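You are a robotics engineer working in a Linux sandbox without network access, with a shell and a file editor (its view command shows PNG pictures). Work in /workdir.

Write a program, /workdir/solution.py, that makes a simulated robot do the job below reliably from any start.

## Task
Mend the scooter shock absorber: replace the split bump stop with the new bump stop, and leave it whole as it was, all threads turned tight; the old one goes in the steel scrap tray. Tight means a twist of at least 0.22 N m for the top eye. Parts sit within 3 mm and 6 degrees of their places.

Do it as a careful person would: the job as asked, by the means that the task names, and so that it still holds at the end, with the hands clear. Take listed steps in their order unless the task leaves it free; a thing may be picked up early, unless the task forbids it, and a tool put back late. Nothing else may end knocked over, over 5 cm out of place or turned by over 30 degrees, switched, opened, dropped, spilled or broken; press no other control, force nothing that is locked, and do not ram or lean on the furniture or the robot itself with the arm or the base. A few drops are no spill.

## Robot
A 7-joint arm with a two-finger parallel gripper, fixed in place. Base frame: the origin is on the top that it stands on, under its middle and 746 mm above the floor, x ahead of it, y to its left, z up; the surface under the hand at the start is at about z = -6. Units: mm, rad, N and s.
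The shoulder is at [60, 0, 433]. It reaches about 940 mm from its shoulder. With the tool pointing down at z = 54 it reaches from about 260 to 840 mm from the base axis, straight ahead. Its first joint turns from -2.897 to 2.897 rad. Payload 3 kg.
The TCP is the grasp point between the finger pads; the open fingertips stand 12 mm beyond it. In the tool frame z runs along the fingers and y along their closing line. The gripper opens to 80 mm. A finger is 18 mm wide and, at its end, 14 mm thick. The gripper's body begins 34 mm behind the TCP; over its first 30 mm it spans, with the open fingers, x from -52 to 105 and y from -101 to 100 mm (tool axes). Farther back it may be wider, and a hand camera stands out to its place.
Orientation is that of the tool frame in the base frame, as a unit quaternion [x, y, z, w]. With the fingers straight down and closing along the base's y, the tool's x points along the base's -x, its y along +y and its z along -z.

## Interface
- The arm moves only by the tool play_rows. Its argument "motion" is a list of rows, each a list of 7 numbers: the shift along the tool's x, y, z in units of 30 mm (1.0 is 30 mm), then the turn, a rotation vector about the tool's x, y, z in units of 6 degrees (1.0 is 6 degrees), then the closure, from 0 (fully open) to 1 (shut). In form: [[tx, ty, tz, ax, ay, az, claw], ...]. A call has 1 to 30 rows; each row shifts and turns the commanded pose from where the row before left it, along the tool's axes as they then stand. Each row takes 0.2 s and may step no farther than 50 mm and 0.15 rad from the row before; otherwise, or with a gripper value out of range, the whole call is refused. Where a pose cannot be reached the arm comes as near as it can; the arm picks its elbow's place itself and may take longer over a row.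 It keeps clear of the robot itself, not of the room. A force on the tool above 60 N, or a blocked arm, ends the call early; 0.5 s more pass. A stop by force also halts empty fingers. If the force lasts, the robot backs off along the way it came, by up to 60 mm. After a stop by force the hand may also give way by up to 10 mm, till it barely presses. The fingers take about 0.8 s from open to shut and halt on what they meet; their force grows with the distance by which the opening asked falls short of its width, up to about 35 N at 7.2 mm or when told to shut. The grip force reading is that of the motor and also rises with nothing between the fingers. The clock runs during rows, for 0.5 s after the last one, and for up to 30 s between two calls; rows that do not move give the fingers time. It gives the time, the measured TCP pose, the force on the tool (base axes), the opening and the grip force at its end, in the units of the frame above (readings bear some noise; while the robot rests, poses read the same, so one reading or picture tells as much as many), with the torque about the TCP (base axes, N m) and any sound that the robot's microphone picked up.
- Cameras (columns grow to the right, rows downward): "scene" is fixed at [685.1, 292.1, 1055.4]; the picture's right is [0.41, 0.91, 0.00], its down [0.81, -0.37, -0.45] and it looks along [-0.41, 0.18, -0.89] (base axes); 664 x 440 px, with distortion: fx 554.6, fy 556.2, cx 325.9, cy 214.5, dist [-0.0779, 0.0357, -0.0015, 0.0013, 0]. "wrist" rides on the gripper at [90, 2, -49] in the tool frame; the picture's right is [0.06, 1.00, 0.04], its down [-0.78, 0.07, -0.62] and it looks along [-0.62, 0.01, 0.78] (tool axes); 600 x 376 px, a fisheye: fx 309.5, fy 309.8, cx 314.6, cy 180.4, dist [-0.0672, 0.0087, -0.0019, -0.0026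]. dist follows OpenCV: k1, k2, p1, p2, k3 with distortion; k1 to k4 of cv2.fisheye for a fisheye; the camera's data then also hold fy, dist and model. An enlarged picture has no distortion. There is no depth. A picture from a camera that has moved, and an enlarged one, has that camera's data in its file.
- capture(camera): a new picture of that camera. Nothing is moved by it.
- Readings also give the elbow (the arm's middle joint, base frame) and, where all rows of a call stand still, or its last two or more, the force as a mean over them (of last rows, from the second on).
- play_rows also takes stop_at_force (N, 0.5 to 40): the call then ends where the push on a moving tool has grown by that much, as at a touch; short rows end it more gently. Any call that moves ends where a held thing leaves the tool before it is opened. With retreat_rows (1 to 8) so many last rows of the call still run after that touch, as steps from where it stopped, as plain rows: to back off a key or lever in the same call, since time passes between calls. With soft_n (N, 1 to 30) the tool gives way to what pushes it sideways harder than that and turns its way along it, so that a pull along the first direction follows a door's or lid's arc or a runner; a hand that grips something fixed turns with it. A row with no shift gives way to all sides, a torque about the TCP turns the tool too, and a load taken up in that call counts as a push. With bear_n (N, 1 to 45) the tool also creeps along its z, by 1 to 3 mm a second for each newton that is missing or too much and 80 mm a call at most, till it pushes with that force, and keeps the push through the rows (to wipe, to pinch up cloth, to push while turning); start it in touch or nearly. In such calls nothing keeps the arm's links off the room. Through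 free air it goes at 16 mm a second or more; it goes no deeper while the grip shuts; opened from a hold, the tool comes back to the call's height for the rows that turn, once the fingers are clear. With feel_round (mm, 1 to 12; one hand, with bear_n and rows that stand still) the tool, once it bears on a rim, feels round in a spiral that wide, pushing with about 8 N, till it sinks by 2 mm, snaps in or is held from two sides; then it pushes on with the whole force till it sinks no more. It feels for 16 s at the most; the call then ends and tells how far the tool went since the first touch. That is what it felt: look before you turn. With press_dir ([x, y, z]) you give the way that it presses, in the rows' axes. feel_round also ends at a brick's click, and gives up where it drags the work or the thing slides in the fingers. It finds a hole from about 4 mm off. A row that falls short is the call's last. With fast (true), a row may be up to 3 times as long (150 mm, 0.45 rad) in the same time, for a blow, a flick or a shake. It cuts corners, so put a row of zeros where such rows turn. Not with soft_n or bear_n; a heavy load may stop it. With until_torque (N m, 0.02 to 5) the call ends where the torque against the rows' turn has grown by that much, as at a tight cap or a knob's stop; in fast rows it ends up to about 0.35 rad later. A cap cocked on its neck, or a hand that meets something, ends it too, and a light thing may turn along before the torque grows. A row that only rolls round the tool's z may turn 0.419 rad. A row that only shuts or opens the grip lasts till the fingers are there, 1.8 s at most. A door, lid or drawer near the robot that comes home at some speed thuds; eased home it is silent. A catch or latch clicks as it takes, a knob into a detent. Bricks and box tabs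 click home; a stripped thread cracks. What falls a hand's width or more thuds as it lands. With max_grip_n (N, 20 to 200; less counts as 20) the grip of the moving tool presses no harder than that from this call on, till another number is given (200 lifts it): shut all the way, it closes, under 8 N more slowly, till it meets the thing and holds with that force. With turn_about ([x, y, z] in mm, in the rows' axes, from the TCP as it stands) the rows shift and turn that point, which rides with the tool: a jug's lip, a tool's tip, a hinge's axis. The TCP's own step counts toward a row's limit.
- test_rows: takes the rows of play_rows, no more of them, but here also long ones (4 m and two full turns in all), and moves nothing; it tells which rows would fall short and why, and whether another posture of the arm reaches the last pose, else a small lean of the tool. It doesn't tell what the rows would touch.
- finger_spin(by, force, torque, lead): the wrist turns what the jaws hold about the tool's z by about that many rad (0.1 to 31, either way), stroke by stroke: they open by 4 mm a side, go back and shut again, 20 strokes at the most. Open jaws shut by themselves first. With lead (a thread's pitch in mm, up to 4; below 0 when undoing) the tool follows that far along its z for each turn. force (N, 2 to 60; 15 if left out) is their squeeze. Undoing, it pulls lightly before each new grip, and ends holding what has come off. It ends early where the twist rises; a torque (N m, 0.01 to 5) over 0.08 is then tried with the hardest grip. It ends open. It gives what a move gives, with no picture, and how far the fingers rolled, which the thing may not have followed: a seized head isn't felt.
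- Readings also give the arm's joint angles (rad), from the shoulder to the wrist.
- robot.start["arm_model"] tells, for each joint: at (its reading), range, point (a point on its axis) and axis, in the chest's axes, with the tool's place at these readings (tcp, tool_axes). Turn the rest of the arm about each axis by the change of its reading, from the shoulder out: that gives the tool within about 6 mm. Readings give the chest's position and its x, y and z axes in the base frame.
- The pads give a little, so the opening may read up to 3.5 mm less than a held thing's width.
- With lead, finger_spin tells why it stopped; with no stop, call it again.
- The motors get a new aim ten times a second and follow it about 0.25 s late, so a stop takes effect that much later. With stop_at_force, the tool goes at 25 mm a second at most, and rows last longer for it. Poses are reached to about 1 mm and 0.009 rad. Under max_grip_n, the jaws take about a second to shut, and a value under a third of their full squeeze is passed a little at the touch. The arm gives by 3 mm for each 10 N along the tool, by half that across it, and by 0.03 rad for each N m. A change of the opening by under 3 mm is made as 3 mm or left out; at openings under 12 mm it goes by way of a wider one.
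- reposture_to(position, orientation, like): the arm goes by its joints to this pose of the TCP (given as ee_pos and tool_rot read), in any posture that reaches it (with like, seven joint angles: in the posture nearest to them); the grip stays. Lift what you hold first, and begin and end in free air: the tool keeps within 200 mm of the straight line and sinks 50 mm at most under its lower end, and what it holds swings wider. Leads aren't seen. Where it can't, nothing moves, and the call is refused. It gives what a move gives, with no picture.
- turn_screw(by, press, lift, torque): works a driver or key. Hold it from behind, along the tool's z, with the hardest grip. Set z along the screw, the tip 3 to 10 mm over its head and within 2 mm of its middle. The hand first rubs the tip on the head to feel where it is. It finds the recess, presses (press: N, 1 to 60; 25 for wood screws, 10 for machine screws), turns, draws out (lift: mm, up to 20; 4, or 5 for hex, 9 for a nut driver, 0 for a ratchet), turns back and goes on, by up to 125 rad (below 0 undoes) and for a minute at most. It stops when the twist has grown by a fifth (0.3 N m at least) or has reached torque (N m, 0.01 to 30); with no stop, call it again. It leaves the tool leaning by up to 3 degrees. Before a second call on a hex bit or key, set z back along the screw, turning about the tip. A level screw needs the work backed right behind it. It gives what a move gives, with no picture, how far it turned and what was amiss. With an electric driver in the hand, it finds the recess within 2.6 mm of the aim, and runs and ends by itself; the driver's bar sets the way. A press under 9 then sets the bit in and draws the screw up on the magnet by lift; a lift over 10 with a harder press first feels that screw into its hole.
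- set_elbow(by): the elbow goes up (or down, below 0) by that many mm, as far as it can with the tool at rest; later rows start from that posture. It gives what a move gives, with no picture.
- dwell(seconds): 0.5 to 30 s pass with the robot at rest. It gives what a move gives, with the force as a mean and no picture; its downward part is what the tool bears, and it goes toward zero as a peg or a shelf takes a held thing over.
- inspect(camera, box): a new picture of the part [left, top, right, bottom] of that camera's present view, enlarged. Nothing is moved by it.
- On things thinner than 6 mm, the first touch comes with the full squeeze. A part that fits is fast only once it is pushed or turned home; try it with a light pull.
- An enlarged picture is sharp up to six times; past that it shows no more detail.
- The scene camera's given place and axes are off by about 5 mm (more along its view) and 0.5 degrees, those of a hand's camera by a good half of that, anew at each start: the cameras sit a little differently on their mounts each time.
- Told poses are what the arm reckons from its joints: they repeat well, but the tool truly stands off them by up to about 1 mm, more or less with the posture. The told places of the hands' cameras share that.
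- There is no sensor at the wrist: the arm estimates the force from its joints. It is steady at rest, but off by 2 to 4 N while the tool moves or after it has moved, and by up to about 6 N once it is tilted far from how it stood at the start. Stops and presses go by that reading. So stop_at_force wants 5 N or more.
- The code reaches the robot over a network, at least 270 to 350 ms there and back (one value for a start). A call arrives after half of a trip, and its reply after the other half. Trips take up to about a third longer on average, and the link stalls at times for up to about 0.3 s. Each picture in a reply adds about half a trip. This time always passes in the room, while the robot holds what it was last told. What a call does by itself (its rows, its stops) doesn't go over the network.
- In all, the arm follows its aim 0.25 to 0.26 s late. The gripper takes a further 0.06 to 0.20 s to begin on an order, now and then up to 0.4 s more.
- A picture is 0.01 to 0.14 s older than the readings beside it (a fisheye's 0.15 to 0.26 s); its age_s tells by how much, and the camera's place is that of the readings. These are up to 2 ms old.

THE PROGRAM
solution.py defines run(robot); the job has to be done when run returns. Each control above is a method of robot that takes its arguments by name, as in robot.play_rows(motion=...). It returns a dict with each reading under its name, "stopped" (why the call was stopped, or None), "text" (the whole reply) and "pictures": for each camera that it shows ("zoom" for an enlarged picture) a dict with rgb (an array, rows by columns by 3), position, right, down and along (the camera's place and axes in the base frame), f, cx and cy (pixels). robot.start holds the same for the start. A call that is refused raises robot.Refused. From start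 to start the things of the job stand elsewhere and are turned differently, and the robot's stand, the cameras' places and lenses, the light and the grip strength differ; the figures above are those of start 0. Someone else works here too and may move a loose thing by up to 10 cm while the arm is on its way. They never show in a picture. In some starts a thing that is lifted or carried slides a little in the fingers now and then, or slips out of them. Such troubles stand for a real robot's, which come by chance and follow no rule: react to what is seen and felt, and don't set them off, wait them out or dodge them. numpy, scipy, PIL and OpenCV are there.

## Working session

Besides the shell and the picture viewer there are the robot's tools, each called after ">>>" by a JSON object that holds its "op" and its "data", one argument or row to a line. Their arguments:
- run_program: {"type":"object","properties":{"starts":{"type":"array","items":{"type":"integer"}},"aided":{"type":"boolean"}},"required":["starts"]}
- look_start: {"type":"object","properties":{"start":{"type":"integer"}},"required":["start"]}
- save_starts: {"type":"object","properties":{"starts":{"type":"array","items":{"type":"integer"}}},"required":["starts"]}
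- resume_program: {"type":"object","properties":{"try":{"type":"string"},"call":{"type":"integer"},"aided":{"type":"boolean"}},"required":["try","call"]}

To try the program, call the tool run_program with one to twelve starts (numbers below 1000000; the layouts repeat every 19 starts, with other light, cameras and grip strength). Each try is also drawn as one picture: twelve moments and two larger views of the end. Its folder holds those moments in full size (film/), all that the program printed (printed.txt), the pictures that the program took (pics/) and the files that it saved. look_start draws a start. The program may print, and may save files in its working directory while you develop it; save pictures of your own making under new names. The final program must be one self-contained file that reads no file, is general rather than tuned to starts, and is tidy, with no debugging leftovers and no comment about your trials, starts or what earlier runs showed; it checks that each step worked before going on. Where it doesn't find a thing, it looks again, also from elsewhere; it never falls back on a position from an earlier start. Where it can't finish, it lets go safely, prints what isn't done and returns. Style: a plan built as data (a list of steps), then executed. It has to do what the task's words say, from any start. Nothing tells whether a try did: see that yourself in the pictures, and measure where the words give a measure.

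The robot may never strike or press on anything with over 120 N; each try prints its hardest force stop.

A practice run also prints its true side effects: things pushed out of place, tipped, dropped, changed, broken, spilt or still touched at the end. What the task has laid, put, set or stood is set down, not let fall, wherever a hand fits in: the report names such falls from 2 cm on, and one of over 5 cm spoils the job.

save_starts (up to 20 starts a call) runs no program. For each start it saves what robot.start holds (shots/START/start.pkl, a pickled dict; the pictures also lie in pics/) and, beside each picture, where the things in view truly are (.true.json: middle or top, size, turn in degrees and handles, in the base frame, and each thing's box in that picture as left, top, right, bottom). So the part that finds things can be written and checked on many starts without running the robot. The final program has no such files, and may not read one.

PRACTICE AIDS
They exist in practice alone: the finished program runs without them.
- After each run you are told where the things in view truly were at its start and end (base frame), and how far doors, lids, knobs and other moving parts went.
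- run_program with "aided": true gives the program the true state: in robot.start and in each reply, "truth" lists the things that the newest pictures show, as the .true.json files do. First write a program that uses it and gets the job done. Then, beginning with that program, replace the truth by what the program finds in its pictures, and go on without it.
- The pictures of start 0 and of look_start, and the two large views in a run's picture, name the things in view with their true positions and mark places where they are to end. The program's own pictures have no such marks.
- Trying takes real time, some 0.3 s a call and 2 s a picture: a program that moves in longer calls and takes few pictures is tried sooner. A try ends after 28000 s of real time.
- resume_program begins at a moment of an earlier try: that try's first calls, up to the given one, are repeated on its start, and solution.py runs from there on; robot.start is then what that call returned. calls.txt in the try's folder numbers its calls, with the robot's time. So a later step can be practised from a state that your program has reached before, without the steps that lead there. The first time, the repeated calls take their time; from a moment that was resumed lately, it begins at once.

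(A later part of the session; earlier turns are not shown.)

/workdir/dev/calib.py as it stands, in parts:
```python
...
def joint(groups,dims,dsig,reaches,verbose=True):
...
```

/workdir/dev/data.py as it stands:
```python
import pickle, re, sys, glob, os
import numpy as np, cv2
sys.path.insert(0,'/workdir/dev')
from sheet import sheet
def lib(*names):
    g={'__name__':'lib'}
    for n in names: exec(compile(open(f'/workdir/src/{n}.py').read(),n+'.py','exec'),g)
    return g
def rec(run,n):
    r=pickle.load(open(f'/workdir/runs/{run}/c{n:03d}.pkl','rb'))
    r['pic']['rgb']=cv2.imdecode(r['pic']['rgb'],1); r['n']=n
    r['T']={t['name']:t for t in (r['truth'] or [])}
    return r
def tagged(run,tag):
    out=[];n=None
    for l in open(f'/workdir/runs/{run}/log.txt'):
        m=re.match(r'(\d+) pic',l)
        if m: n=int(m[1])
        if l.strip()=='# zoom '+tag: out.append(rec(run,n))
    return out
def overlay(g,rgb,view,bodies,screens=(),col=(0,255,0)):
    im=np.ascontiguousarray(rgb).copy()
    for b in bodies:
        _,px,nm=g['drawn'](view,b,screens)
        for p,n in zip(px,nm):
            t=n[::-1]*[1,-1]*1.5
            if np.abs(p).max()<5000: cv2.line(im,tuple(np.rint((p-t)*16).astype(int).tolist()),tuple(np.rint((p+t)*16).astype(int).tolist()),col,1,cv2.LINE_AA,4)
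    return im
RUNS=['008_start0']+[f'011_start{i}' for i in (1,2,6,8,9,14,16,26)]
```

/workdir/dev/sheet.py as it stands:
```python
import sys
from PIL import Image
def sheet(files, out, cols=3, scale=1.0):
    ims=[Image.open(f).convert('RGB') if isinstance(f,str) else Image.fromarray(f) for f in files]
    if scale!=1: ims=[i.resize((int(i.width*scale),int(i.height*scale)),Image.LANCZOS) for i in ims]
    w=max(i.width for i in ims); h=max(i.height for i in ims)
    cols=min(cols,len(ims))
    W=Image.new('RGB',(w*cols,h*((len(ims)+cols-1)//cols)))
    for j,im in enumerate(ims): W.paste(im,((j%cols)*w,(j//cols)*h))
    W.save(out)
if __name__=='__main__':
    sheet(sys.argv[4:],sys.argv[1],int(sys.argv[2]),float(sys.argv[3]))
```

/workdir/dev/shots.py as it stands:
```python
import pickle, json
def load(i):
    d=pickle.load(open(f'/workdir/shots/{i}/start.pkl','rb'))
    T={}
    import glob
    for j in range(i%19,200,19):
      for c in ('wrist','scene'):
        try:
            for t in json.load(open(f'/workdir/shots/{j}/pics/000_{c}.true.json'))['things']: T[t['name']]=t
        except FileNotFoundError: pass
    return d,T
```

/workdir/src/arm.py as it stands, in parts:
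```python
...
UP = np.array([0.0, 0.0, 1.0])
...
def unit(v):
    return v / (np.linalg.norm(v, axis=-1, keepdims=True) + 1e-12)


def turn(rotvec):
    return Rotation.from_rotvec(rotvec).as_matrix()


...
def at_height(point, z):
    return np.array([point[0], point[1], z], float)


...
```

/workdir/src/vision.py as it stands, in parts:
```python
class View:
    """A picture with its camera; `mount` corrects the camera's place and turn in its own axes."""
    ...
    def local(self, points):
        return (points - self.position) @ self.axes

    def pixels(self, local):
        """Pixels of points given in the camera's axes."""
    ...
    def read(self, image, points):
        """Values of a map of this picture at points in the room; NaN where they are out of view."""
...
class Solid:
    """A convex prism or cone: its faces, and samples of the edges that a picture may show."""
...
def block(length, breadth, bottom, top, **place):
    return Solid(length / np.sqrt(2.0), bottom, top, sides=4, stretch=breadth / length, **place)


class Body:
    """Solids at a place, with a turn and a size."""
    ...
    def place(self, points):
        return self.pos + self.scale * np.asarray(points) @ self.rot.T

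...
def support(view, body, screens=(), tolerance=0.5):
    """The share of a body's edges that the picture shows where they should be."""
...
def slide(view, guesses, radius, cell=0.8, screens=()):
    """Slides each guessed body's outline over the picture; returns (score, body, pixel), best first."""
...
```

View /workdir/dev/b.png

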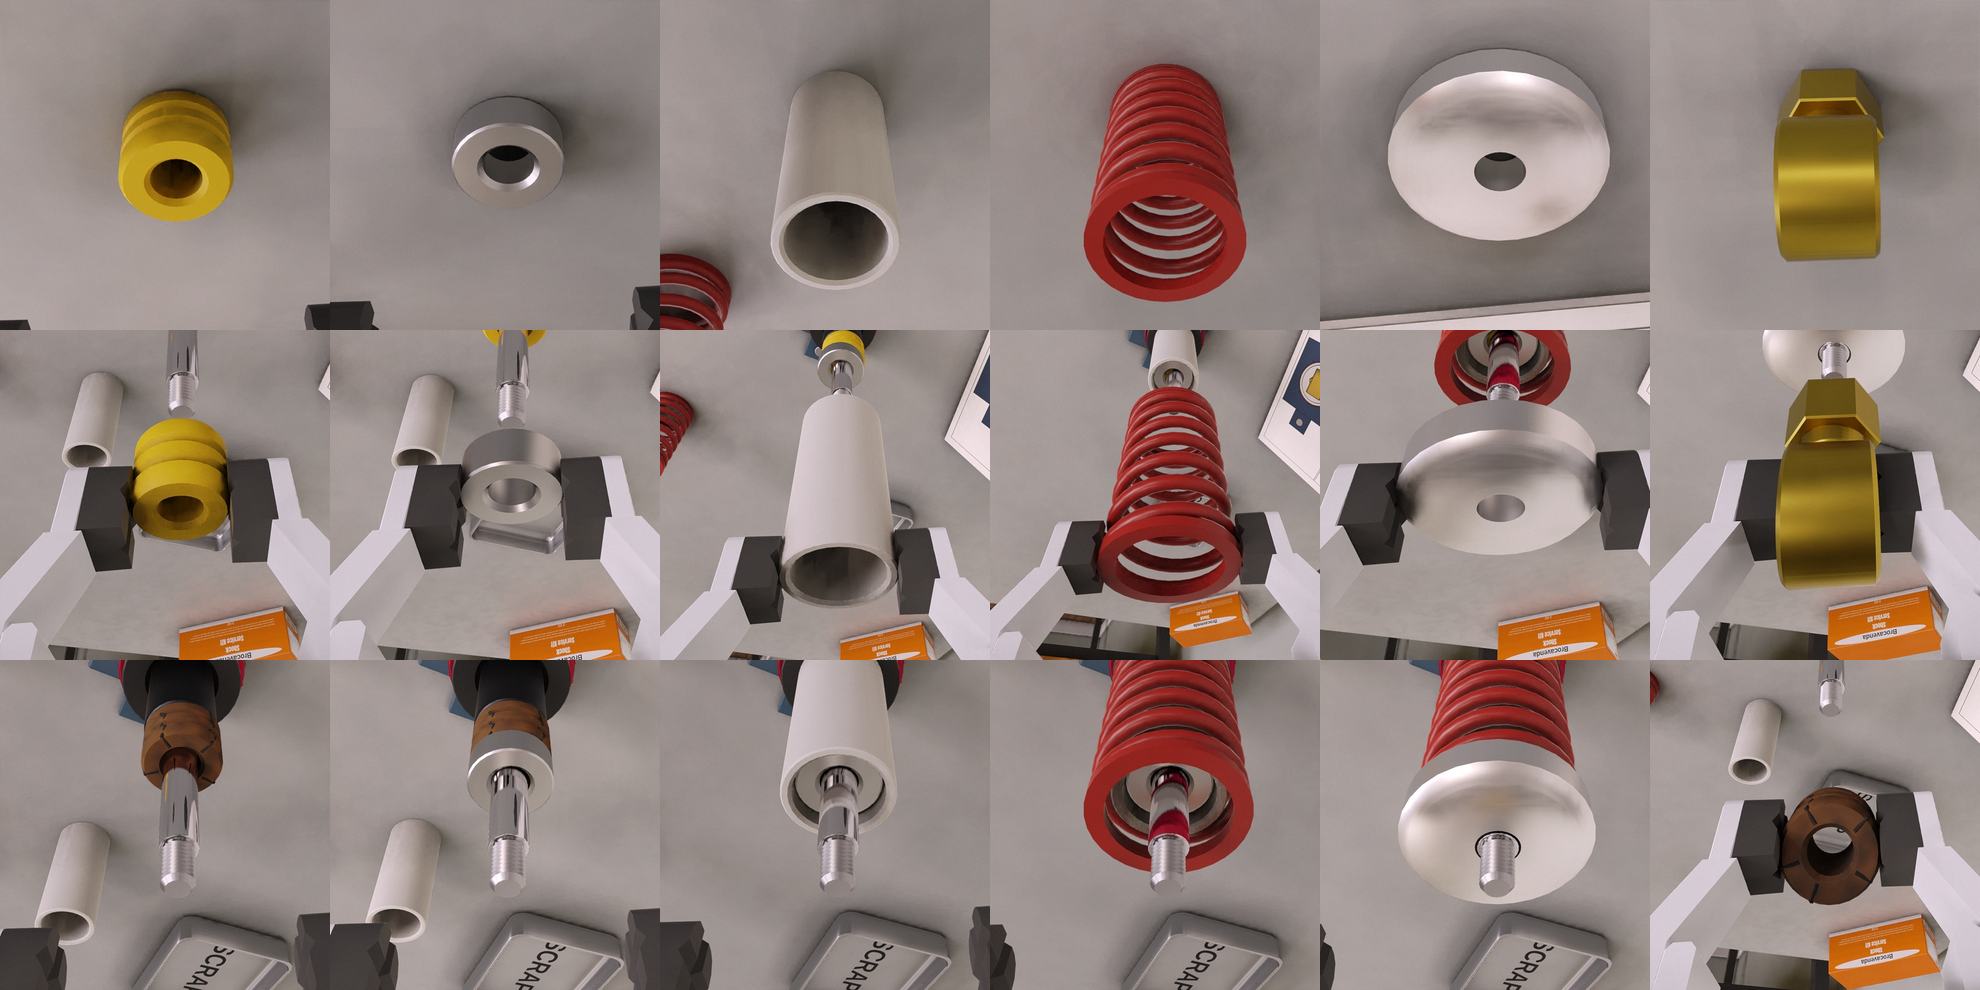

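```bash
cd /workdir/dev && cat > t3.py <<'E'
from calib import *
SIDE=turn([np.pi/2,0,0])
def bodies(d,x):
    R=turn(UP*x[3]); s=x[4]; tilt=turn([x[13],x[14],0]); R=tilt@R
    base=Body([block(d['bl'],d['bb'],0,d['bh'],flanks=False),block(d['tl'],d['tb'],0,d['th'],flanks=False)],x[:3],R,s)
    plate=Body([Solid(d['pr'],d['p0'],d['p1'])],x[:3],R,s)
    eye=Body([Solid(d['hr'],d['h0'],d['hh'],sides=6),Solid(d['er'],-d['ew'],d['ew'],rot=SIDE,at=(0,0,d['ez'])),Solid(d['br'],-d['bw'],d['bw'],rot=SIDE,at=(0,0,d['ez']),flanks=False)],plate.place(UP*(157+x[6])),tilt@turn(UP*x[5]),s)
    spring=Body([Solid(25,50,60),Solid(22,60,146)],x[:3],R,s)
    return [(base,[spring,plate,eye]),(plate,[eye]),(eye,[])]
dims=dict(bl=80,bb=69,bh=5,tl=125,tb=26,th=2,pr=24.2,p0=145.5,p1=153.5,hr=12.5,h0=0,hh=14.5,er=15,ew=9.3,ez=31.3,br=8.4,bw=10)
groups=[]
for run in RUNS:
    rs=tagged(run,'survey'); T={}
    for r in rs: T.update(r['T'])
    tb=T['new bump stop']['foot_top_z'][0]; s=(T['top plate']['foot_top_z'][1]+T['top plate']['foot_top_z'][0]-2*tb)/(157+145.5)
    loose=(T['top eye']['yaw']-T['top plate']['yaw'])%360/360*1.25
    x=np.r_[at_height(T['top eye']['centre'],tb),np.radians(T['top plate']['yaw']),s,np.radians(T['top eye']['yaw']),loose,np.zeros(8)]
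    G=dict(run=run,views=[r['pic'] for r in rs],bodies=bodies,mount=lambda x:x[7:13],x=x,x0=x.copy(),sig=np.array([2,2,.3,.02,.002,.02,.05,3,3,3,.006,.006,.006,.002,.002]))
    B=bodies(dims,x); obs=[]
    for r in rs:
        v=View(r['pic'])
        for b,scr in (B[0],B[2]): obs.append((r['pic'],b.pos,slide(v,[b],14,screens=scr)[0][2],v))
    from scipy.optimize import least_squares
    f=lambda m:np.r_[np.concatenate([v.pixels((v.local(p)-m[:3])@turn(m[3:]))-px for _,p,px,v in obs])/2,m/G['sig'][7:13]]
    G['x'][7:13]=least_squares(f,np.zeros(6)).x
    groups.append(G)
dims=joint(groups,dims,{},(2,1.5,1,1,.7,.5,.5))
np.set_printoptions(precision=3,suppress=True,linewidth=200)
for G in groups: print(G['run'],G['x']-G['x0'])
pickle.dump({G['run']:G['x'] for G in groups},open('cal.pkl','wb'))
ims=[]
for G in groups[2:5]:
    pic=G['views'][0]; im=pic['rgb']
    for b,scr in bodies(dims,G['x']): im=overlay(g,im,View(pic,G['x'][7:13]),[b],scr)
    ims.append(im[20:540,150:480])
sheet(ims,'/workdir/dev/a.png',3,1.3)
E
rm -f a.png; time python3 t3.py
```

```text
median res mm 0.113 bl=80.88±0.21 bb=70.98±0.19 bh=2.88±0.31 tl=125.67±0.30 tb=24.17±0.13 th=0.04±0.32 pr=24.39±0.08 p0=144.34±0.34 p1=152.95±0.34 hr=12.64±0.05 h0=-0.75±0.35 hh=14.00±0.36 er=15.24±0.05 ew=9.26±0.04 ez=31.22±0.38 br=8.45±0.03 bw=10.15±0.04
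008_start0 [-0.541 -0.366  0.04  -0.009  0.001 -0.013 -0.019 -1.635 -1.886  3.793 -0.008 -0.001 -0.003  0.     0.   ]
011_start1 [ 0.159  0.047 -0.065 -0.008 -0.001 -0.008  0.067 -0.34  -1.371 -4.044 -0.006 -0.003 -0.003  0.001 -0.   ]
011_start2 [ 0.64   0.8    0.043  0.006  0.     0.006 -0.031 -1.752 -4.501  1.705  0.     0.002  0.003 -0.001 -0.001]
011_start6 [ 0.136  0.287 -0.017  0.004 -0.     0.003 -0.025  2.47  -2.371 -2.36  -0.007 -0.002 -0.001  0.    -0.   ]
011_start8 [ 0.183  0.579 -0.019  0.009 -0.001  0.002 -0.014 -0.708 -4.442 -5.935 -0.005  0.002  0.002  0.    -0.   ]
011_start9 [-1.223 -0.715 -0.047  0.001 -0.    -0.    -0.035 -1.927  0.253 -0.519 -0.004  0.004  0.006 -0.002  0.001]
011_start14 [ 0.221  0.969  0.012 -0.003  0.    -0.005 -0.021 -2.584 -3.404  2.499 -0.002 -0.002 -0.004 -0.    -0.   ]
011_start16 [-0.905 -0.148  0.032  0.001  0.     0.003  0.091 -0.305 -5.354  0.495 -0.003 -0.002 -0.    -0.     0.002]
011_start26 [-0.014  0.057 -0.029  0.005 -0.001  0.004 -0.016 -1.262 -2.014 -4.779 -0.01   0.002  0.003 -0.     0.001]
real	0m11.295s
user	0m11.048s
sys	0m0.535s
```

```bash
cd /workdir/dev && sed -i 's/dims=joint(groups,dims,{},/dims=joint(groups,dims,dict(er=0,p0=0,h0=0,bh=4,th=3),/; s/bh=5,/bh=7,/; s/th=2,/th=3,/' t3.py && rm -f a.png; python3 t3.py
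```

```text
median res mm 0.113 bl=80.36±0.12 bb=70.46±0.12 bh=3.59±0.33 tl=124.83±0.16 tb=23.99±0.12 th=0.73±0.35 pr=24.08±0.02 p1=153.87±0.07 hr=12.45±0.02 hh=14.74±0.08 ew=9.12±0.02 ez=31.82±0.07 br=8.34±0.02 bw=10.00±0.02
008_start0 [-0.562 -0.35   0.047 -0.009  0.001 -0.013 -0.014 -1.764 -0.916  5.444 -0.004 -0.    -0.003  0.     0.   ]
011_start1 [ 0.132  0.065 -0.059 -0.008 -0.001 -0.008  0.069 -0.498 -0.231 -2.386 -0.002 -0.002 -0.002  0.001 -0.   ]
011_start2 [ 0.613  0.817  0.051  0.005  0.001  0.006 -0.023 -1.866 -3.372  3.489  0.004  0.002  0.003 -0.001 -0.001]
011_start6 [ 0.117  0.302 -0.009  0.004  0.     0.003 -0.019  2.282 -1.218 -0.759 -0.003 -0.002 -0.001  0.    -0.   ]
011_start8 [ 0.115  0.62  -0.009  0.009 -0.     0.002 -0.005 -0.441 -3.204 -3.903  0.     0.001  0.002  0.001 -0.   ]
011_start9 [-1.31  -0.628 -0.039  0.001 -0.    -0.    -0.03  -1.693  1.204  1.162 -0.     0.003  0.006 -0.002  0.001]
011_start14 [ 0.144  1.036  0.017 -0.003  0.    -0.005 -0.018 -2.592 -2.419  4.003  0.001 -0.002 -0.004  0.     0.   ]
011_start16 [-0.903 -0.127  0.039  0.001  0.     0.003  0.092 -0.463 -4.279  2.18   0.001 -0.002 -0.    -0.     0.002]
011_start26 [-0.024  0.05  -0.018  0.005 -0.     0.003 -0.009 -1.425 -0.949 -2.911 -0.006  0.003  0.003 -0.     0.001]
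```

View /workdir/dev/a.png

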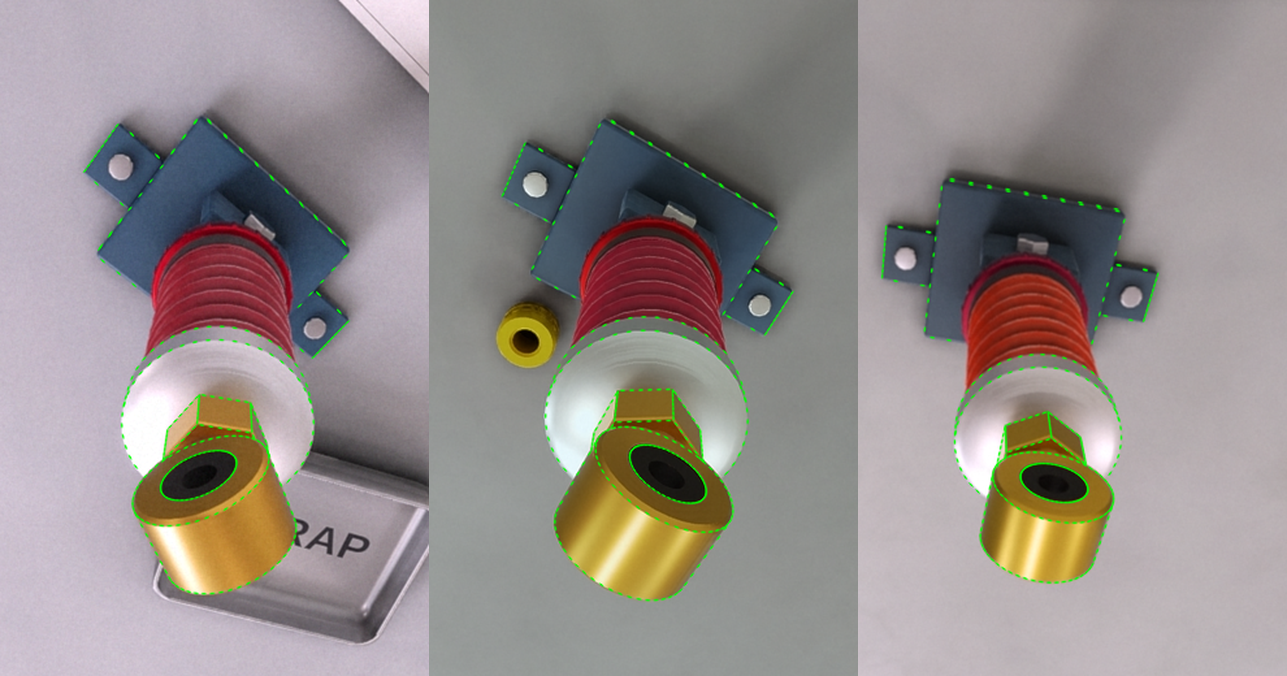

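```bash
cd /workdir/dev && cat > t4.py <<'E'
from calib import *
np.set_printoptions(precision=2,suppress=True,linewidth=200)
cal=pickle.load(open('cal.pkl','rb'))
NAME = dict(eye='top eye', plate='top plate', spring='coil spring', sleeve='dust sleeve', ring='steel stop ring', old='split bump stop', new='new bump stop')
SIDE=turn([np.pi/2,0,0])
M=dict(
 ring=(lambda d:[Solid(d['r'],d['z0'],d['z1']),Solid(d['b'],0,d['h'],flanks=False)],dict(r=11.7,z0=.4,z1=9.4,b=6,h=10),dict(h=0)),
 new=(lambda d:[Solid(d['r'],d['z0'],d['z1']),Solid(d['b'],0,d['h'],flanks=False)],dict(r=11.7,z0=1.5,z1=16.5,b=6,h=18),dict(h=0)),
 old=(lambda d:[Solid(d['r'],d['z0'],d['z1']),Solid(d['b'],0,d['h'],flanks=False)],dict(r=11.7,z0=1.5,z1=16.5,b=6,h=18),dict(h=0)),
 sleeve=(lambda d:[Solid(d['r'],d['z0'],d['z1'],bore=d['b'])],dict(r=16,z0=.3,z1=67.7,b=13.5),{}),
 spring=(lambda d:[Solid(d['r'],d['z0'],d['z1'],bore=d['b'])],dict(r=22,z0=0,z1=76,b=17),{}),
 plate=(lambda d:[Solid(d['r'],d['z0'],d['z1']),Solid(d['b'],0,d['h'],flanks=False)],dict(r=24,z0=0,z1=8.4,b=5.4,h=11.5),{}),
 eye=(lambda d:[Solid(d['hr'],d['h0'],d['hh'],sides=6),Solid(d['er'],-d['ew'],d['ew'],rot=SIDE,at=(0,0,d['ez'])),Solid(d['br'],-d['bw'],d['bw'],rot=SIDE,at=(0,0,d['ez']),flanks=False)],dict(hr=12.45,h0=0,hh=14.7,er=15,ew=9.1,ez=31.8,br=8.35,bw=10),{}))
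M['ring']=(lambda d:[Solid(d['r'],d['z0'],d['z1'],bore=d['b'])],dict(r=11.7,z0=.4,z1=9.4,b=5.5),{})
M['new']=M['old']=(lambda d:[Solid(d['r'],d['z0'],d['z1'],bore=d['b'])],dict(r=11.7,z0=1.5,z1=16.5,b=5.5),{})
FOOT=dict(plate=145.5,spring=69.5,sleeve=69.5,ring=123,old=105,new=105)
ims=[]
for k in sys.argv[1:]:
    fn,dims,ds=M[k]; groups=[]
    for run in RUNS:
        c=cal[run]; m=c[7:13]; s=c[4]
        for tag in ('hover','stack'):
          for r in tagged(run,tag+' '+k)[-1:]:
            t=r['T'].get(NAME[k])
            if not t: continue
            p=at_height(t['centre'],c[2]) if tag=='hover' else c[:3]+UP*FOOT[k]*s
            scr=[] if tag=='hover' else [Body([Solid(5.3,100,173)]+([Solid(22,69.5,145)] if k=='plate' else []),c[:3],np.eye(3),s)]
            groups.append(dict(run=run,tag=tag,views=[r['pic']],bodies=lambda d,x,s=s,scr=scr:[(Body(fn(d),x[:3],turn(UP*x[3]),s),scr)],mount=lambda x,m=m:m,x=np.r_[p,np.radians(t['yaw'])],sig=np.array([2,2,.1,.05] if tag=='hover' else [.3,.3,1,.05])))
    dims=joint(groups,dims,ds,(2,1.5,1,1,.7,.5,.5))
    for tag in ('hover','stack'):
        X=np.array([G['x']-G['x0'] for G in groups if G['tag']==tag])
        if len(X): print('  ',k,tag,len(X),X.mean(0),X.std(0),np.array([support(View(G['views'][0],G['mount'](0)),*G['bodies'](dims,G['x'])[0]) for G in groups if G['tag']==tag]))
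    for G in groups[:2]:
        b,scr=G['bodies'](dims,G['x'])[0]; ims.append(overlay(g,G['views'][0]['rgb'],View(G['views'][0],G['mount'](0)),[b],scr)[:550,100:500])
sheet(ims,'/workdir/dev/a.png',7,0.7)
E
rm -f a.png; time python3 t4.py ring new old sleeve spring plate eye
```

```text
median res mm 0.092 r=12.24±0.02 z0=-0.68±0.21 z1=8.20±0.19 b=5.59±0.02
   ring hover 6 [ 0.16  0.39 -0.01 -0.01] [0.41 0.57 0.06 0.01] [0.98 0.93 0.98 0.96 0.86 0.93]
   ring stack 6 [-0.04 -0.02  0.95  0.  ] [0.32 0.21 0.46 0.  ] [0.97 0.98 1.   1.   1.   0.95]
median res mm 0.032 r=12.26±0.06 z0=0.98±0.56 z1=16.44±0.49 b=5.54±0.03
   new hover 6 [-0.27  0.06  0.   -0.01] [0.69 0.15 0.11 0.01] [0.87 0.9  0.89 0.91 0.87 0.9 ]
median res mm 0.091 r=12.13±0.02 z0=1.02±0.39 z1=16.80±0.38 b=6.26±0.05
   old stack 6 [-0.11  0.09 -0.02  0.  ] [0.42 0.13 0.47 0.01] [0.81 0.82 0.84 0.83 0.81 0.85]
median res mm 0.09 r=16.06±0.02 z0=-0.23±0.27 z1=66.80±0.16 b=12.94±0.02
   sleeve hover 5 [ 0.05  0.3  -0.01 -0.01] [0.43 0.26 0.09 0.02] [1.   0.97 0.99 0.92 0.96]
   sleeve stack 6 [ 0.11 -0.04  0.56 -0.01] [0.15 0.22 0.43 0.01] [0.92 0.92 0.93 0.88 0.88 0.91]
median res mm 0.053 r=21.97±0.03 z0=-0.81±0.28 z1=75.66±0.15 b=16.96±0.02
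   spring hover 5 [ 0.18  0.05 -0.01 -0.  ] [0.14 0.22 0.09 0.04] [0.96 0.95 0.95 0.98 0.97]
   spring stack 6 [-0.02  0.01  0.52  0.03] [0.22 0.26 0.49 0.03] [0.96 0.97 0.96 0.93 0.96 0.95]
median res mm 0.025 r=24.08±0.03 z0=0.21±0.17 z1=8.72±0.16 b=5.54±0.02 h=11.29±0.15
   plate hover 5 [ 0.24  0.03 -0.    0.01] [0.55 0.44 0.12 0.01] [1. 1. 1. 1. 1.]
   plate stack 6 [ 0.08 -0.01  0.4  -0.  ] [0.19 0.22 0.45 0.01] [0.94 0.98 0.94 0.91 0.96 0.96]
median res mm 0.101 hr=12.52±0.05 h0=0.14±0.55 hh=14.56±0.50 er=15.02±0.06 ew=9.16±0.04 ez=31.68±0.44 br=11.70±0.10 bw=10.25±0.04
   eye hover 5 [ 0.04 -0.08  0.   -0.  ] [0.45 0.39 0.03 0.01] [0.96 0.94 0.97 0.95 0.96]
real	0m4.924s
user	0m5.025s
sys	0m0.100s
```

View /workdir/dev/a.png

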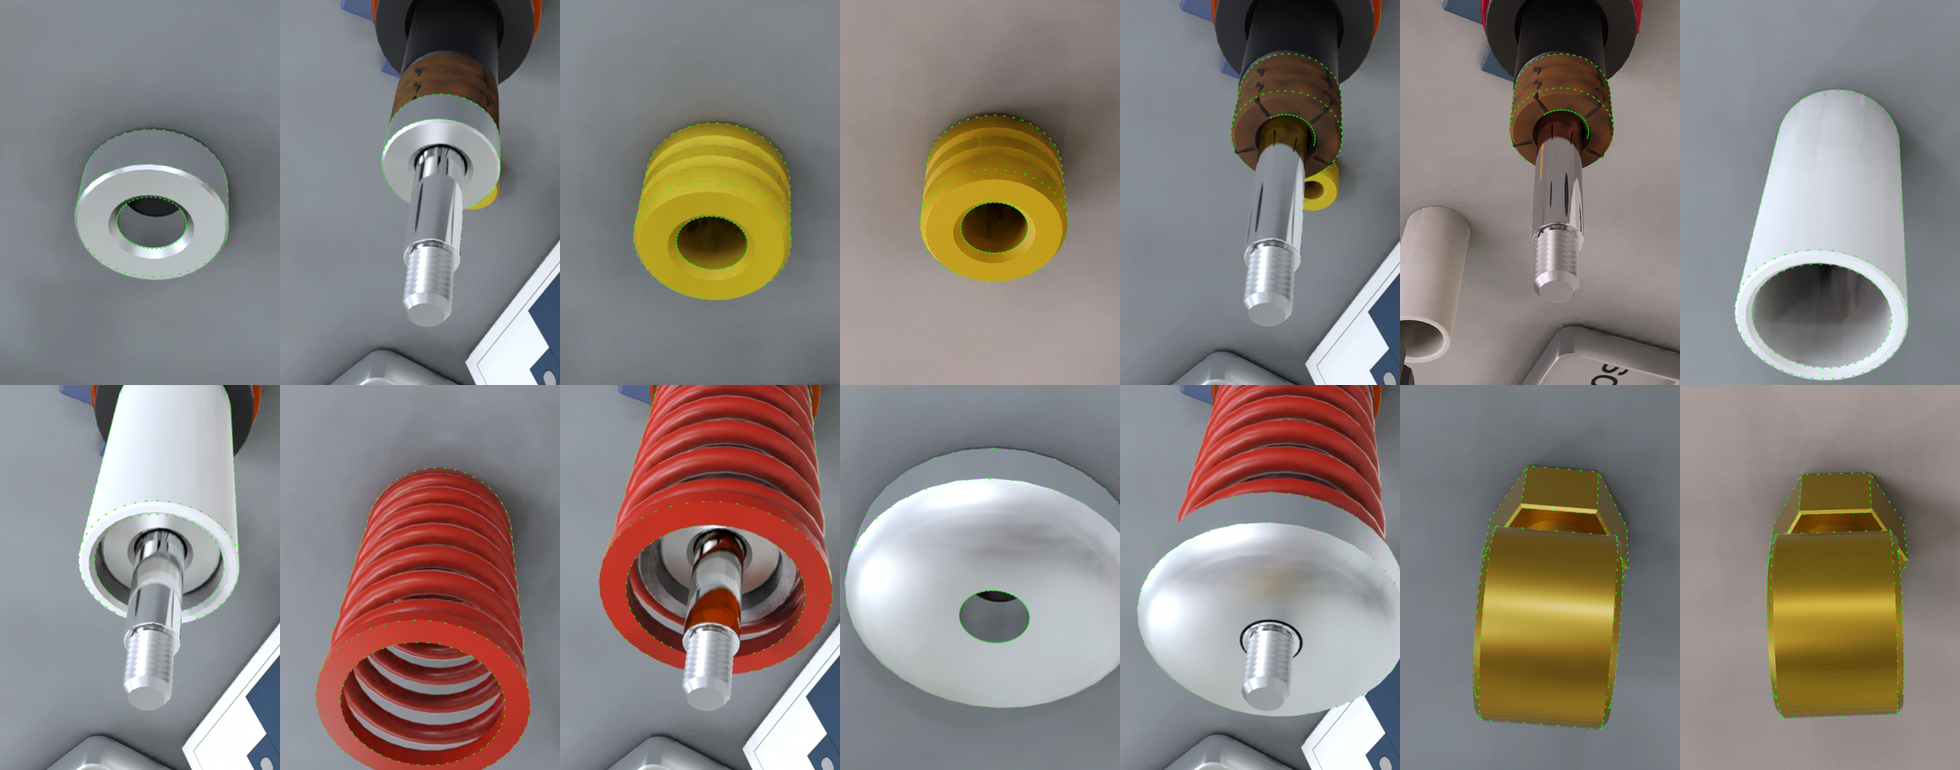

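```bash
cd /workdir/dev
cat > t2.py <<'E'
from data import *
ims=[]
for run in ['011_start2','011_start6','011_start16','011_start9']:
    fs=sorted(glob.glob(f'/workdir/runs/{run}/c*.pkl'))[:3]
    for f in fs:
        r=rec(run,int(f[-7:-4])); ims.append(cv2.resize(r['pic']['rgb'],(600,376)))
sheet(ims,'/workdir/dev/b.png',3,1.05)
E
rm -f b.png; python3 t2.py
```

```text
(no output)
```

View /workdir/dev/b.png

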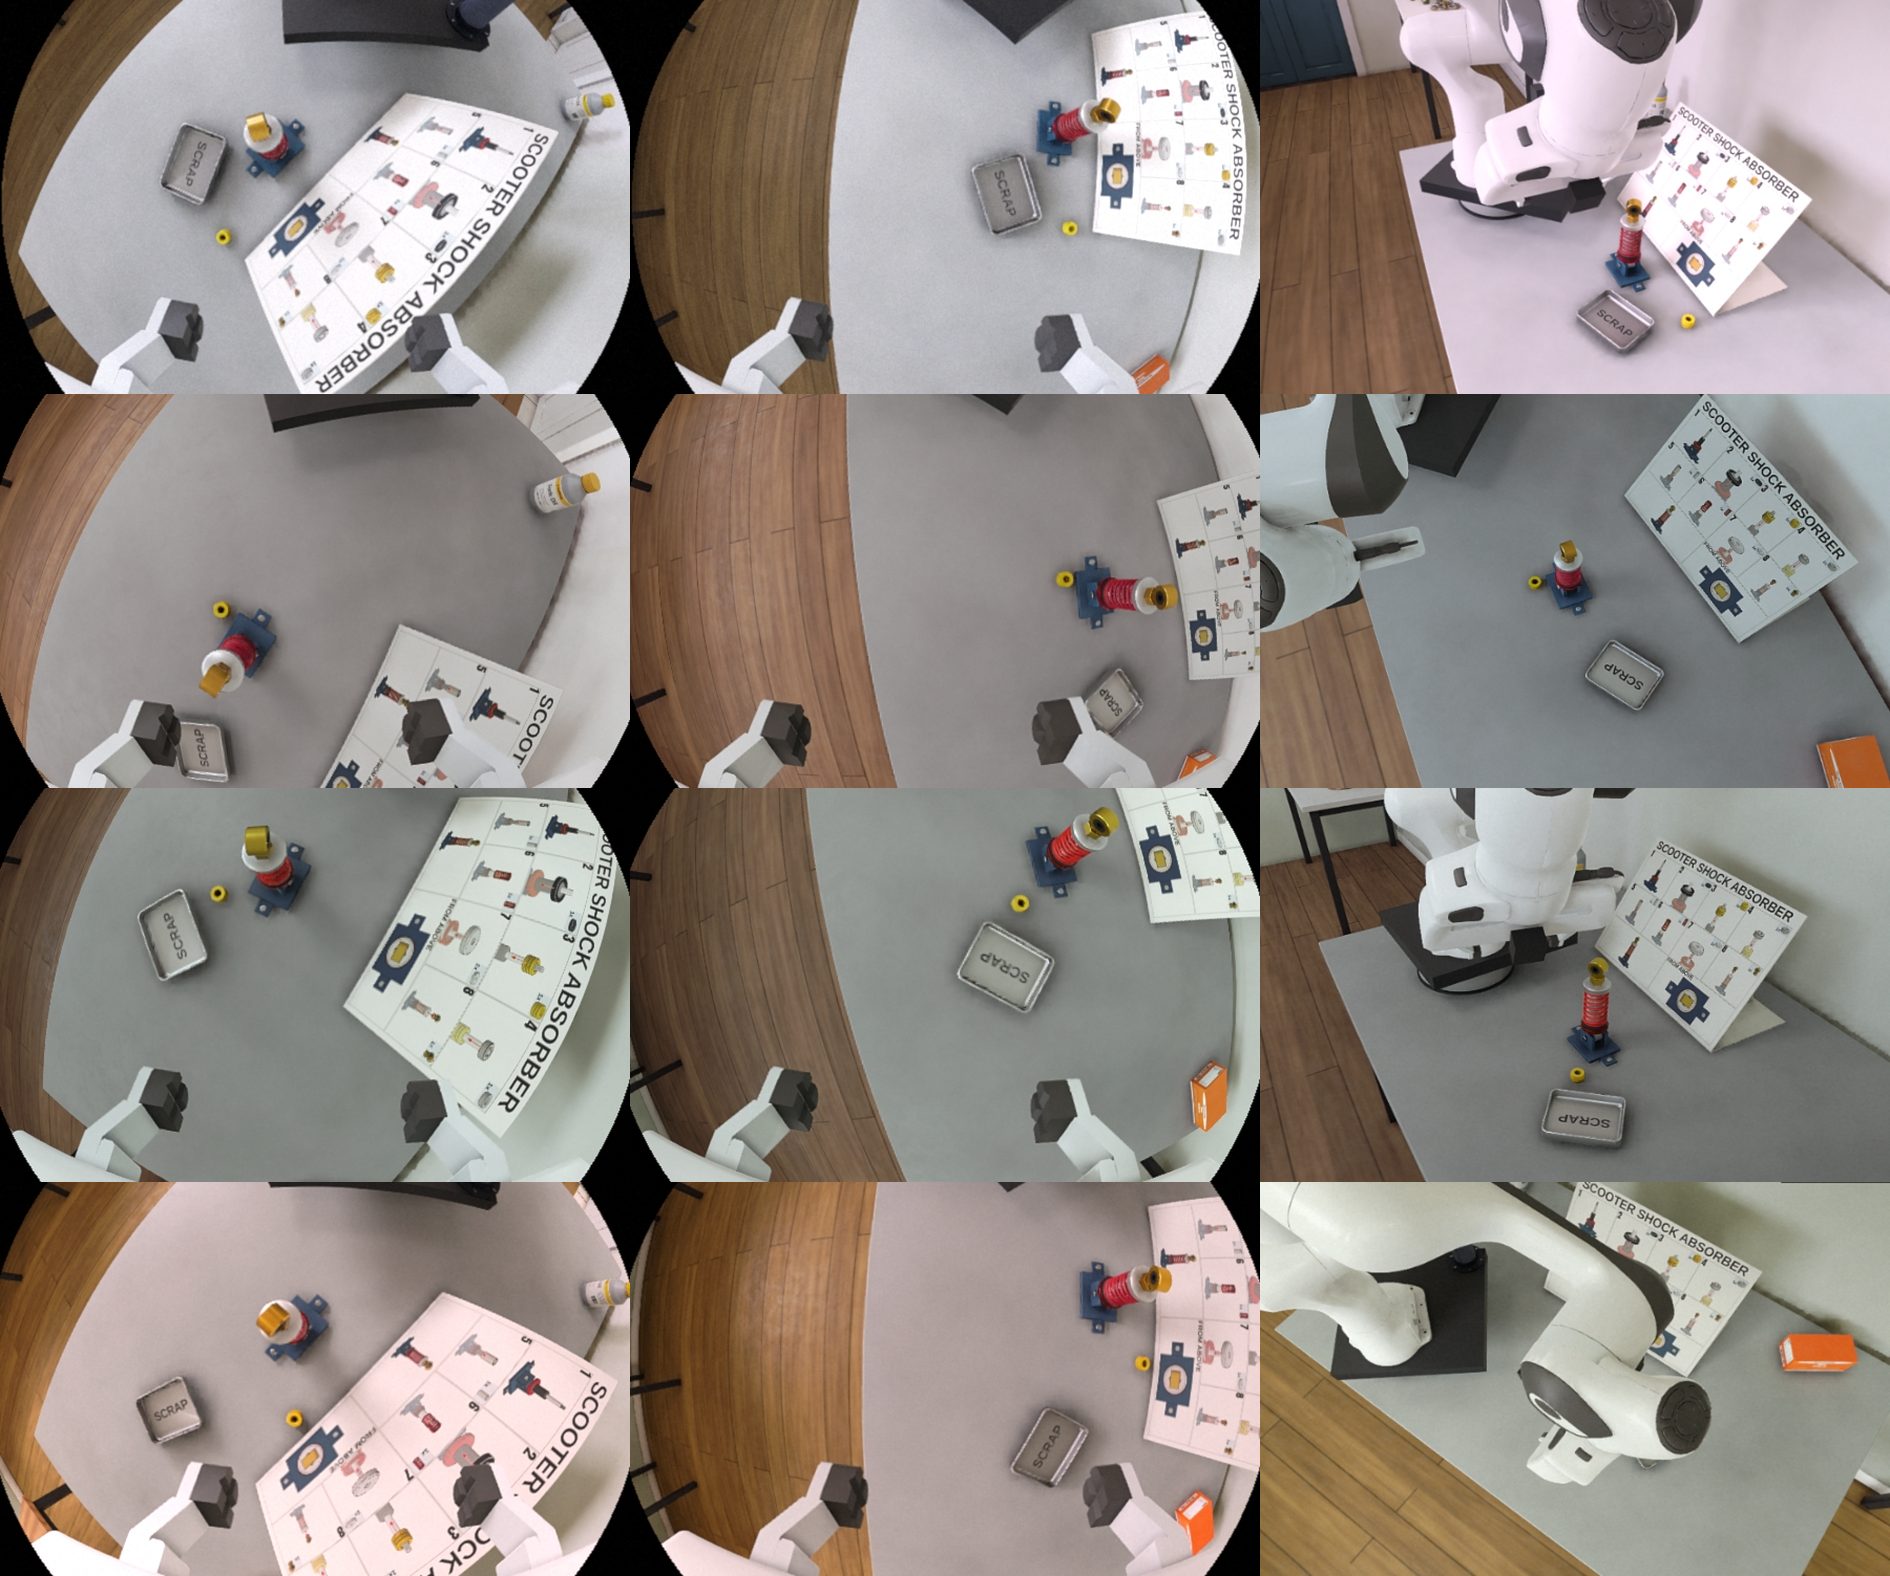

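```bash
cd /workdir/dev && grep -n -A7 "over rod spring\|over rod plate\|over rod eye" ../runs/011_start2/log.txt | cut -c1-210 | head -40; grep -B2 -A2 SLIPPED ../runs/011_start{6,9}/log.txt -h | cut -c1-330; cat > t2.py <<'E'
from data import *
from shots import load
g=lib('arm','vision'); globals().update({k:v for k,v in g.items() if k[0]!='_'})
print([load(i)[1].get('steel scrap tray',{}).get('size') for i in range(19)])
P=[]
for i in range(39):
    d,T=load(i); w=d['pictures']['wrist']; R=Rotation.from_quat(d['tool_rot']).as_matrix()
    P.append(np.r_[R.T@(w['position']-np.array(d['ee_pos'])),R.T@w['along'],d['ee_pos'],np.degrees(np.arccos(-R[2,2]))])
P=np.array(P); print(P.min(0).round(2),P.max(0).round(2))
E
python3 t2.py | sed 's/\.0,/,/g'
```

```text
284:   # zoom over rod spring
285-   # spring [176.0, 369.0, 208.0] yaw 45.0 tilt 0 [171.0, 245.0] inhand [ 3.8 -1.  28.1]
286-190 [2] t=390 p=[175.7,375.6,236.2] y=-107.2 tl=0.3 F=[0.0,-0.1,-2.0] Tz=-0.13 w=42.6 g=29 
287-   # SHIFTED [-1.  2.  0.]
288-191 [30] stop_at_force=7 t=397 p=[175.0,375.1,149.3] y=-107.2 tl=0.3 F=[-1.9,2.3,-1.4] Tz=0.11 w=42.6 g=29 
289-192 [9] stop_at_force=7 t=399 p=[174.9,375.7,126.0] y=-107.4 tl=0.2 F=[-1.4,1.0,-2.3] Tz=-0.1 w=42.6 g=30 
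290-   # gap spring -0.5
291-193 [1] t=400 p=[174.9,375.7,126.1] y=-107.4 tl=0.2 F=[-1.5,0.7,-0.4] Tz=-0.12 w=62.5 g=0 
--
312:   # zoom over rod plate
313-   # plate [176.0, 373.0, 176.0] yaw 31.0 tilt 1 [170.0, 182.0] inhand [0.3 0.4 9.8]
314-206 [2] t=427 p=[175.3,371.0,185.5] y=-107.1 tl=0.6 F=[-0.3,0.0,-2.8] Tz=-0.15 w=44.7 g=27 
315-   # SHIFTED [-1. -2.  0.]
316-207 [15] stop_at_force=7 t=430 p=[175.3,371.2,149.4] y=-107.1 tl=0.6 F=[-2.9,-0.1,-1.4] Tz=-0.06 w=44.5 g=26 stopped in row 14: touch
317-   # gap plate 1.6
318-208 [1] t=432 p=[175.3,371.2,149.4] y=-107.1 tl=0.6 F=[-3.1,-0.1,-1.4] Tz=-0.07 w=65.5 g=0 
319-209 [3] t=433 p=[176.4,372.8,180.2] y=-107.1 tl=0.6 F=[-1.5,0.0,-1.3] Tz=-0.08 w=65.5 g=0 
--
339:   # zoom over rod eye
340-   # eye [176.0, 370.0, 193.0] yaw -108.0 tilt 0 [171.0, 216.0] inhand [ 3.1 -0.4  6.7]
341-221 [11] stop_at_force=7 t=457 p=[176.1,373.1,180.9] y=-107.8 tl=0.4 F=[-4.5,-1.7,3.1] Tz=-0.42 w=19.3 g=58 stopped in row 8: touch
342-   # gap eye 5.6
343-222 pic wrist zoom
344-   # zoom fitted eye
345-   # eye [175.0, 371.0, 173.0] yaw -108.0 tilt 0 [151.0, 196.0] inhand [2.3 0.3 7.9]
346-223 [2] t=459 p=[176.5,372.6,180.7] y=-153.1 tl=0.2 F=[-1.2,-1.2,1.4] Tz=-0.04 w=19.3 g=58 
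   # clear 40
71 [20] t=130 p=[216.4,485.5,214.8] y=-0.3 tl=0.4 F=[-0.1,0.8,0.3] Tz=-0.07 w=0.0 g=42 stopped in row 3: the held thing left the tool; the commanded pose is now the measured one
   # SLIPPED
72 pic wrist wrist
73 dwellseconds=3 t=134 p=[216.6,485.5,214.8] y=-0.2 tl=0.4 F=[0.4,0.3,-0.1] Tz=-0.02 w=0.0 g=42 
--
   # ring [248.0, 351.0, 0.0] yaw 38.0 tilt 0 [-5.0, 5.0] inhand [-1.2 -0.4  9.4]
164 [20] t=324 p=[166.2,394.9,204.3] y=-100.8 tl=0.1 F=[-0.7,-2.6,1.1] Tz=-0.07 w=5.9 g=0 heard: thud | stopped in row 13: the held thing left the tool; the commanded pose is now the measured one
   # SLIPPED
165 pic wrist wrist
166 dwellseconds=3 t=329 p=[166.3,394.9,204.2] y=-100.8 tl=0.1 F=[-0.9,-2.6,1.3] Tz=-0.07 w=0.0 g=14 
[None, None, None, [129, 99, 24.0], None, None, None, [121, 99, 24.0], [124, 96, 24.0], None, [127, 97, 24.0], None, [124, 97, 23.0], None, None, [121, 93, 24.0], None, None, None]
[ 8.250e+01 -4.330e+00 -5.580e+01 -6.200e-01 -7.000e-02  7.800e-01
 -1.433e+02 -6.380e+01  3.697e+02        nan] [ 9.600e+01  7.250e+00 -4.920e+01 -4.900e-01  6.000e-02  8.700e-01
  5.049e+02  5.414e+02  4.974e+02        nan]/workdir/dev/t2.py:8: RuntimeWarning: invalid value encountered in arccos
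  P.append(np.r_[R.T@(w['position']-np.array(d['ee_pos'])),R.T@w['along'],d['ee_pos'],np.degrees(np.arccos(-R[2,2]))])
```

```bash
cd /workdir/dev && cat > t2.py <<'E'
from data import *
from shots import load
g=lib('arm','vision'); globals().update({k:v for k,v in g.items() if k[0]!='_'})
def wb(v):
    lab=v.lab; ch=np.linalg.norm(lab[...,1:],axis=2); grey=(ch<17)&(lab[...,0]>30)
    m=np.median(lab[grey],axis=0); return lab-(lab[...,:1]+16)/(m[0]+16)*[0,m[1],m[2]],m
out={k:[] for k in('blue','red','gold','yellow','brown','grey')}
for i in range(39):
    d,T=load(i); v=View(d['pictures']['scene']); lab,m=wb(v); out['grey'].append(m)
    import json
    seen={t['name'] for t in json.load(open(f'/workdir/shots/{i}/pics/000_scene.true.json'))['things']}
    c=np.array(T['coil spring']['centre']); tb=T['coil spring']['foot_top_z'][0]-70
    to=unit(at_height(v.position-c,0)); R=np.random.RandomState(0).randn(60,3)
    for k,n,p,sd in(('blue','coil spring',at_height(c,tb+5)+to*28,2),('red','coil spring',c+to*21-UP*15,2),('gold','top eye',np.array(T['top eye']['centre'])+UP*22,2),('yellow','new bump stop',np.array(T.get('new bump stop',T['top eye'])['centre'])+to*11+UP*5,1)):
        if n in seen: out[k].append(np.nanmedian(v.read(lab,p+R*sd),axis=0))
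for run in RUNS:
    for r in tagged(run,'stack old'):
        v=View(r['pic']); lab,m=wb(v); c=np.array(r['T']['split bump stop']['centre']); out['brown'].append(np.nanmedian(v.read(lab,c+unit(at_height(v.position-c,0))*11+R*2),axis=0))
for k,L in out.items():
    L=np.array(L); print(k,'L',np.sort(L[:,0]).round()[[0,1,-2,-1]],'C',np.sort(np.hypot(L[:,1],L[:,2])).round()[[0,1,2,3,-2,-1]],'h',np.sort(np.degrees(np.arctan2(L[:,2],L[:,1]))%360).round()[[0,1,2,-3,-2,-1]])
E
python3 t2.py; grep -h "tilt\|stop ring" ../runs/011_start{6,9,14,16}/log.txt | grep -v "tilt 0 " | head; ls ../runs/011_start9 | head -3; cat ../runs/010_start0/calls.txt | head -3
```

```text
blue L [ 8. 12. 50. 55.] C [ 1.  2.  5.  8. 21. 21.] h [253. 255. 256. 281. 283. 286.]
red L [21. 21. 42. 44.] C [15. 24. 24. 24. 59. 61.] h [ 14.  17.  20.  41.  41. 337.]
gold L [17. 22. 64. 76.] C [ 1.  4. 10. 13. 54. 56.] h [ 74.  75.  78.  93.  95. 125.]
yellow L [10. 25. 74. 76.] C [ 0.  0.  1.  2. 59. 70.] h [ 74.  76.  78. 114. 177. 263.]
brown L [10. 17. 29. 39.] C [ 1.  3. 15. 19. 23. 26.] h [ 16.  52.  56.  61.  64. 284.]
grey L [44. 49. 74. 80.] C [ 1.  1.  2.  2. 12. 13.] h [  4.  33.  33. 229. 332. 349.]
   # ring [105.0, 428.0, 185.0] yaw 49.0 tilt 1 [180.0, 190.0] inhand [ 1.6 -0.2 11.1]
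   # old [106.0, 432.0, 215.0] yaw 42.0 tilt 41 [197.0, 233.0] inhand [-2.9 -0.9  4.9]
   # ring [60.0, 359.0, 7.0] yaw 17.0 tilt 90 [-10.0, 24.0] inhand [ 54.9  97.3 197.5]
   # eye [181.0, 242.0, 3.0] yaw 80.0 tilt 93 [-11.0, 18.0] inhand [ 53.1 132.9 220.1]
   # eye [705.0, -10.0, 6.0] yaw 118.0 tilt 93 [-8.0, 20.0] inhand [ 19.  -37.5 185.5]
c003.pkl
c005.pkl
c006.pkl
1 1.1 s play_rows
2 4.8 s play_rows
3 5.2 s capture
```

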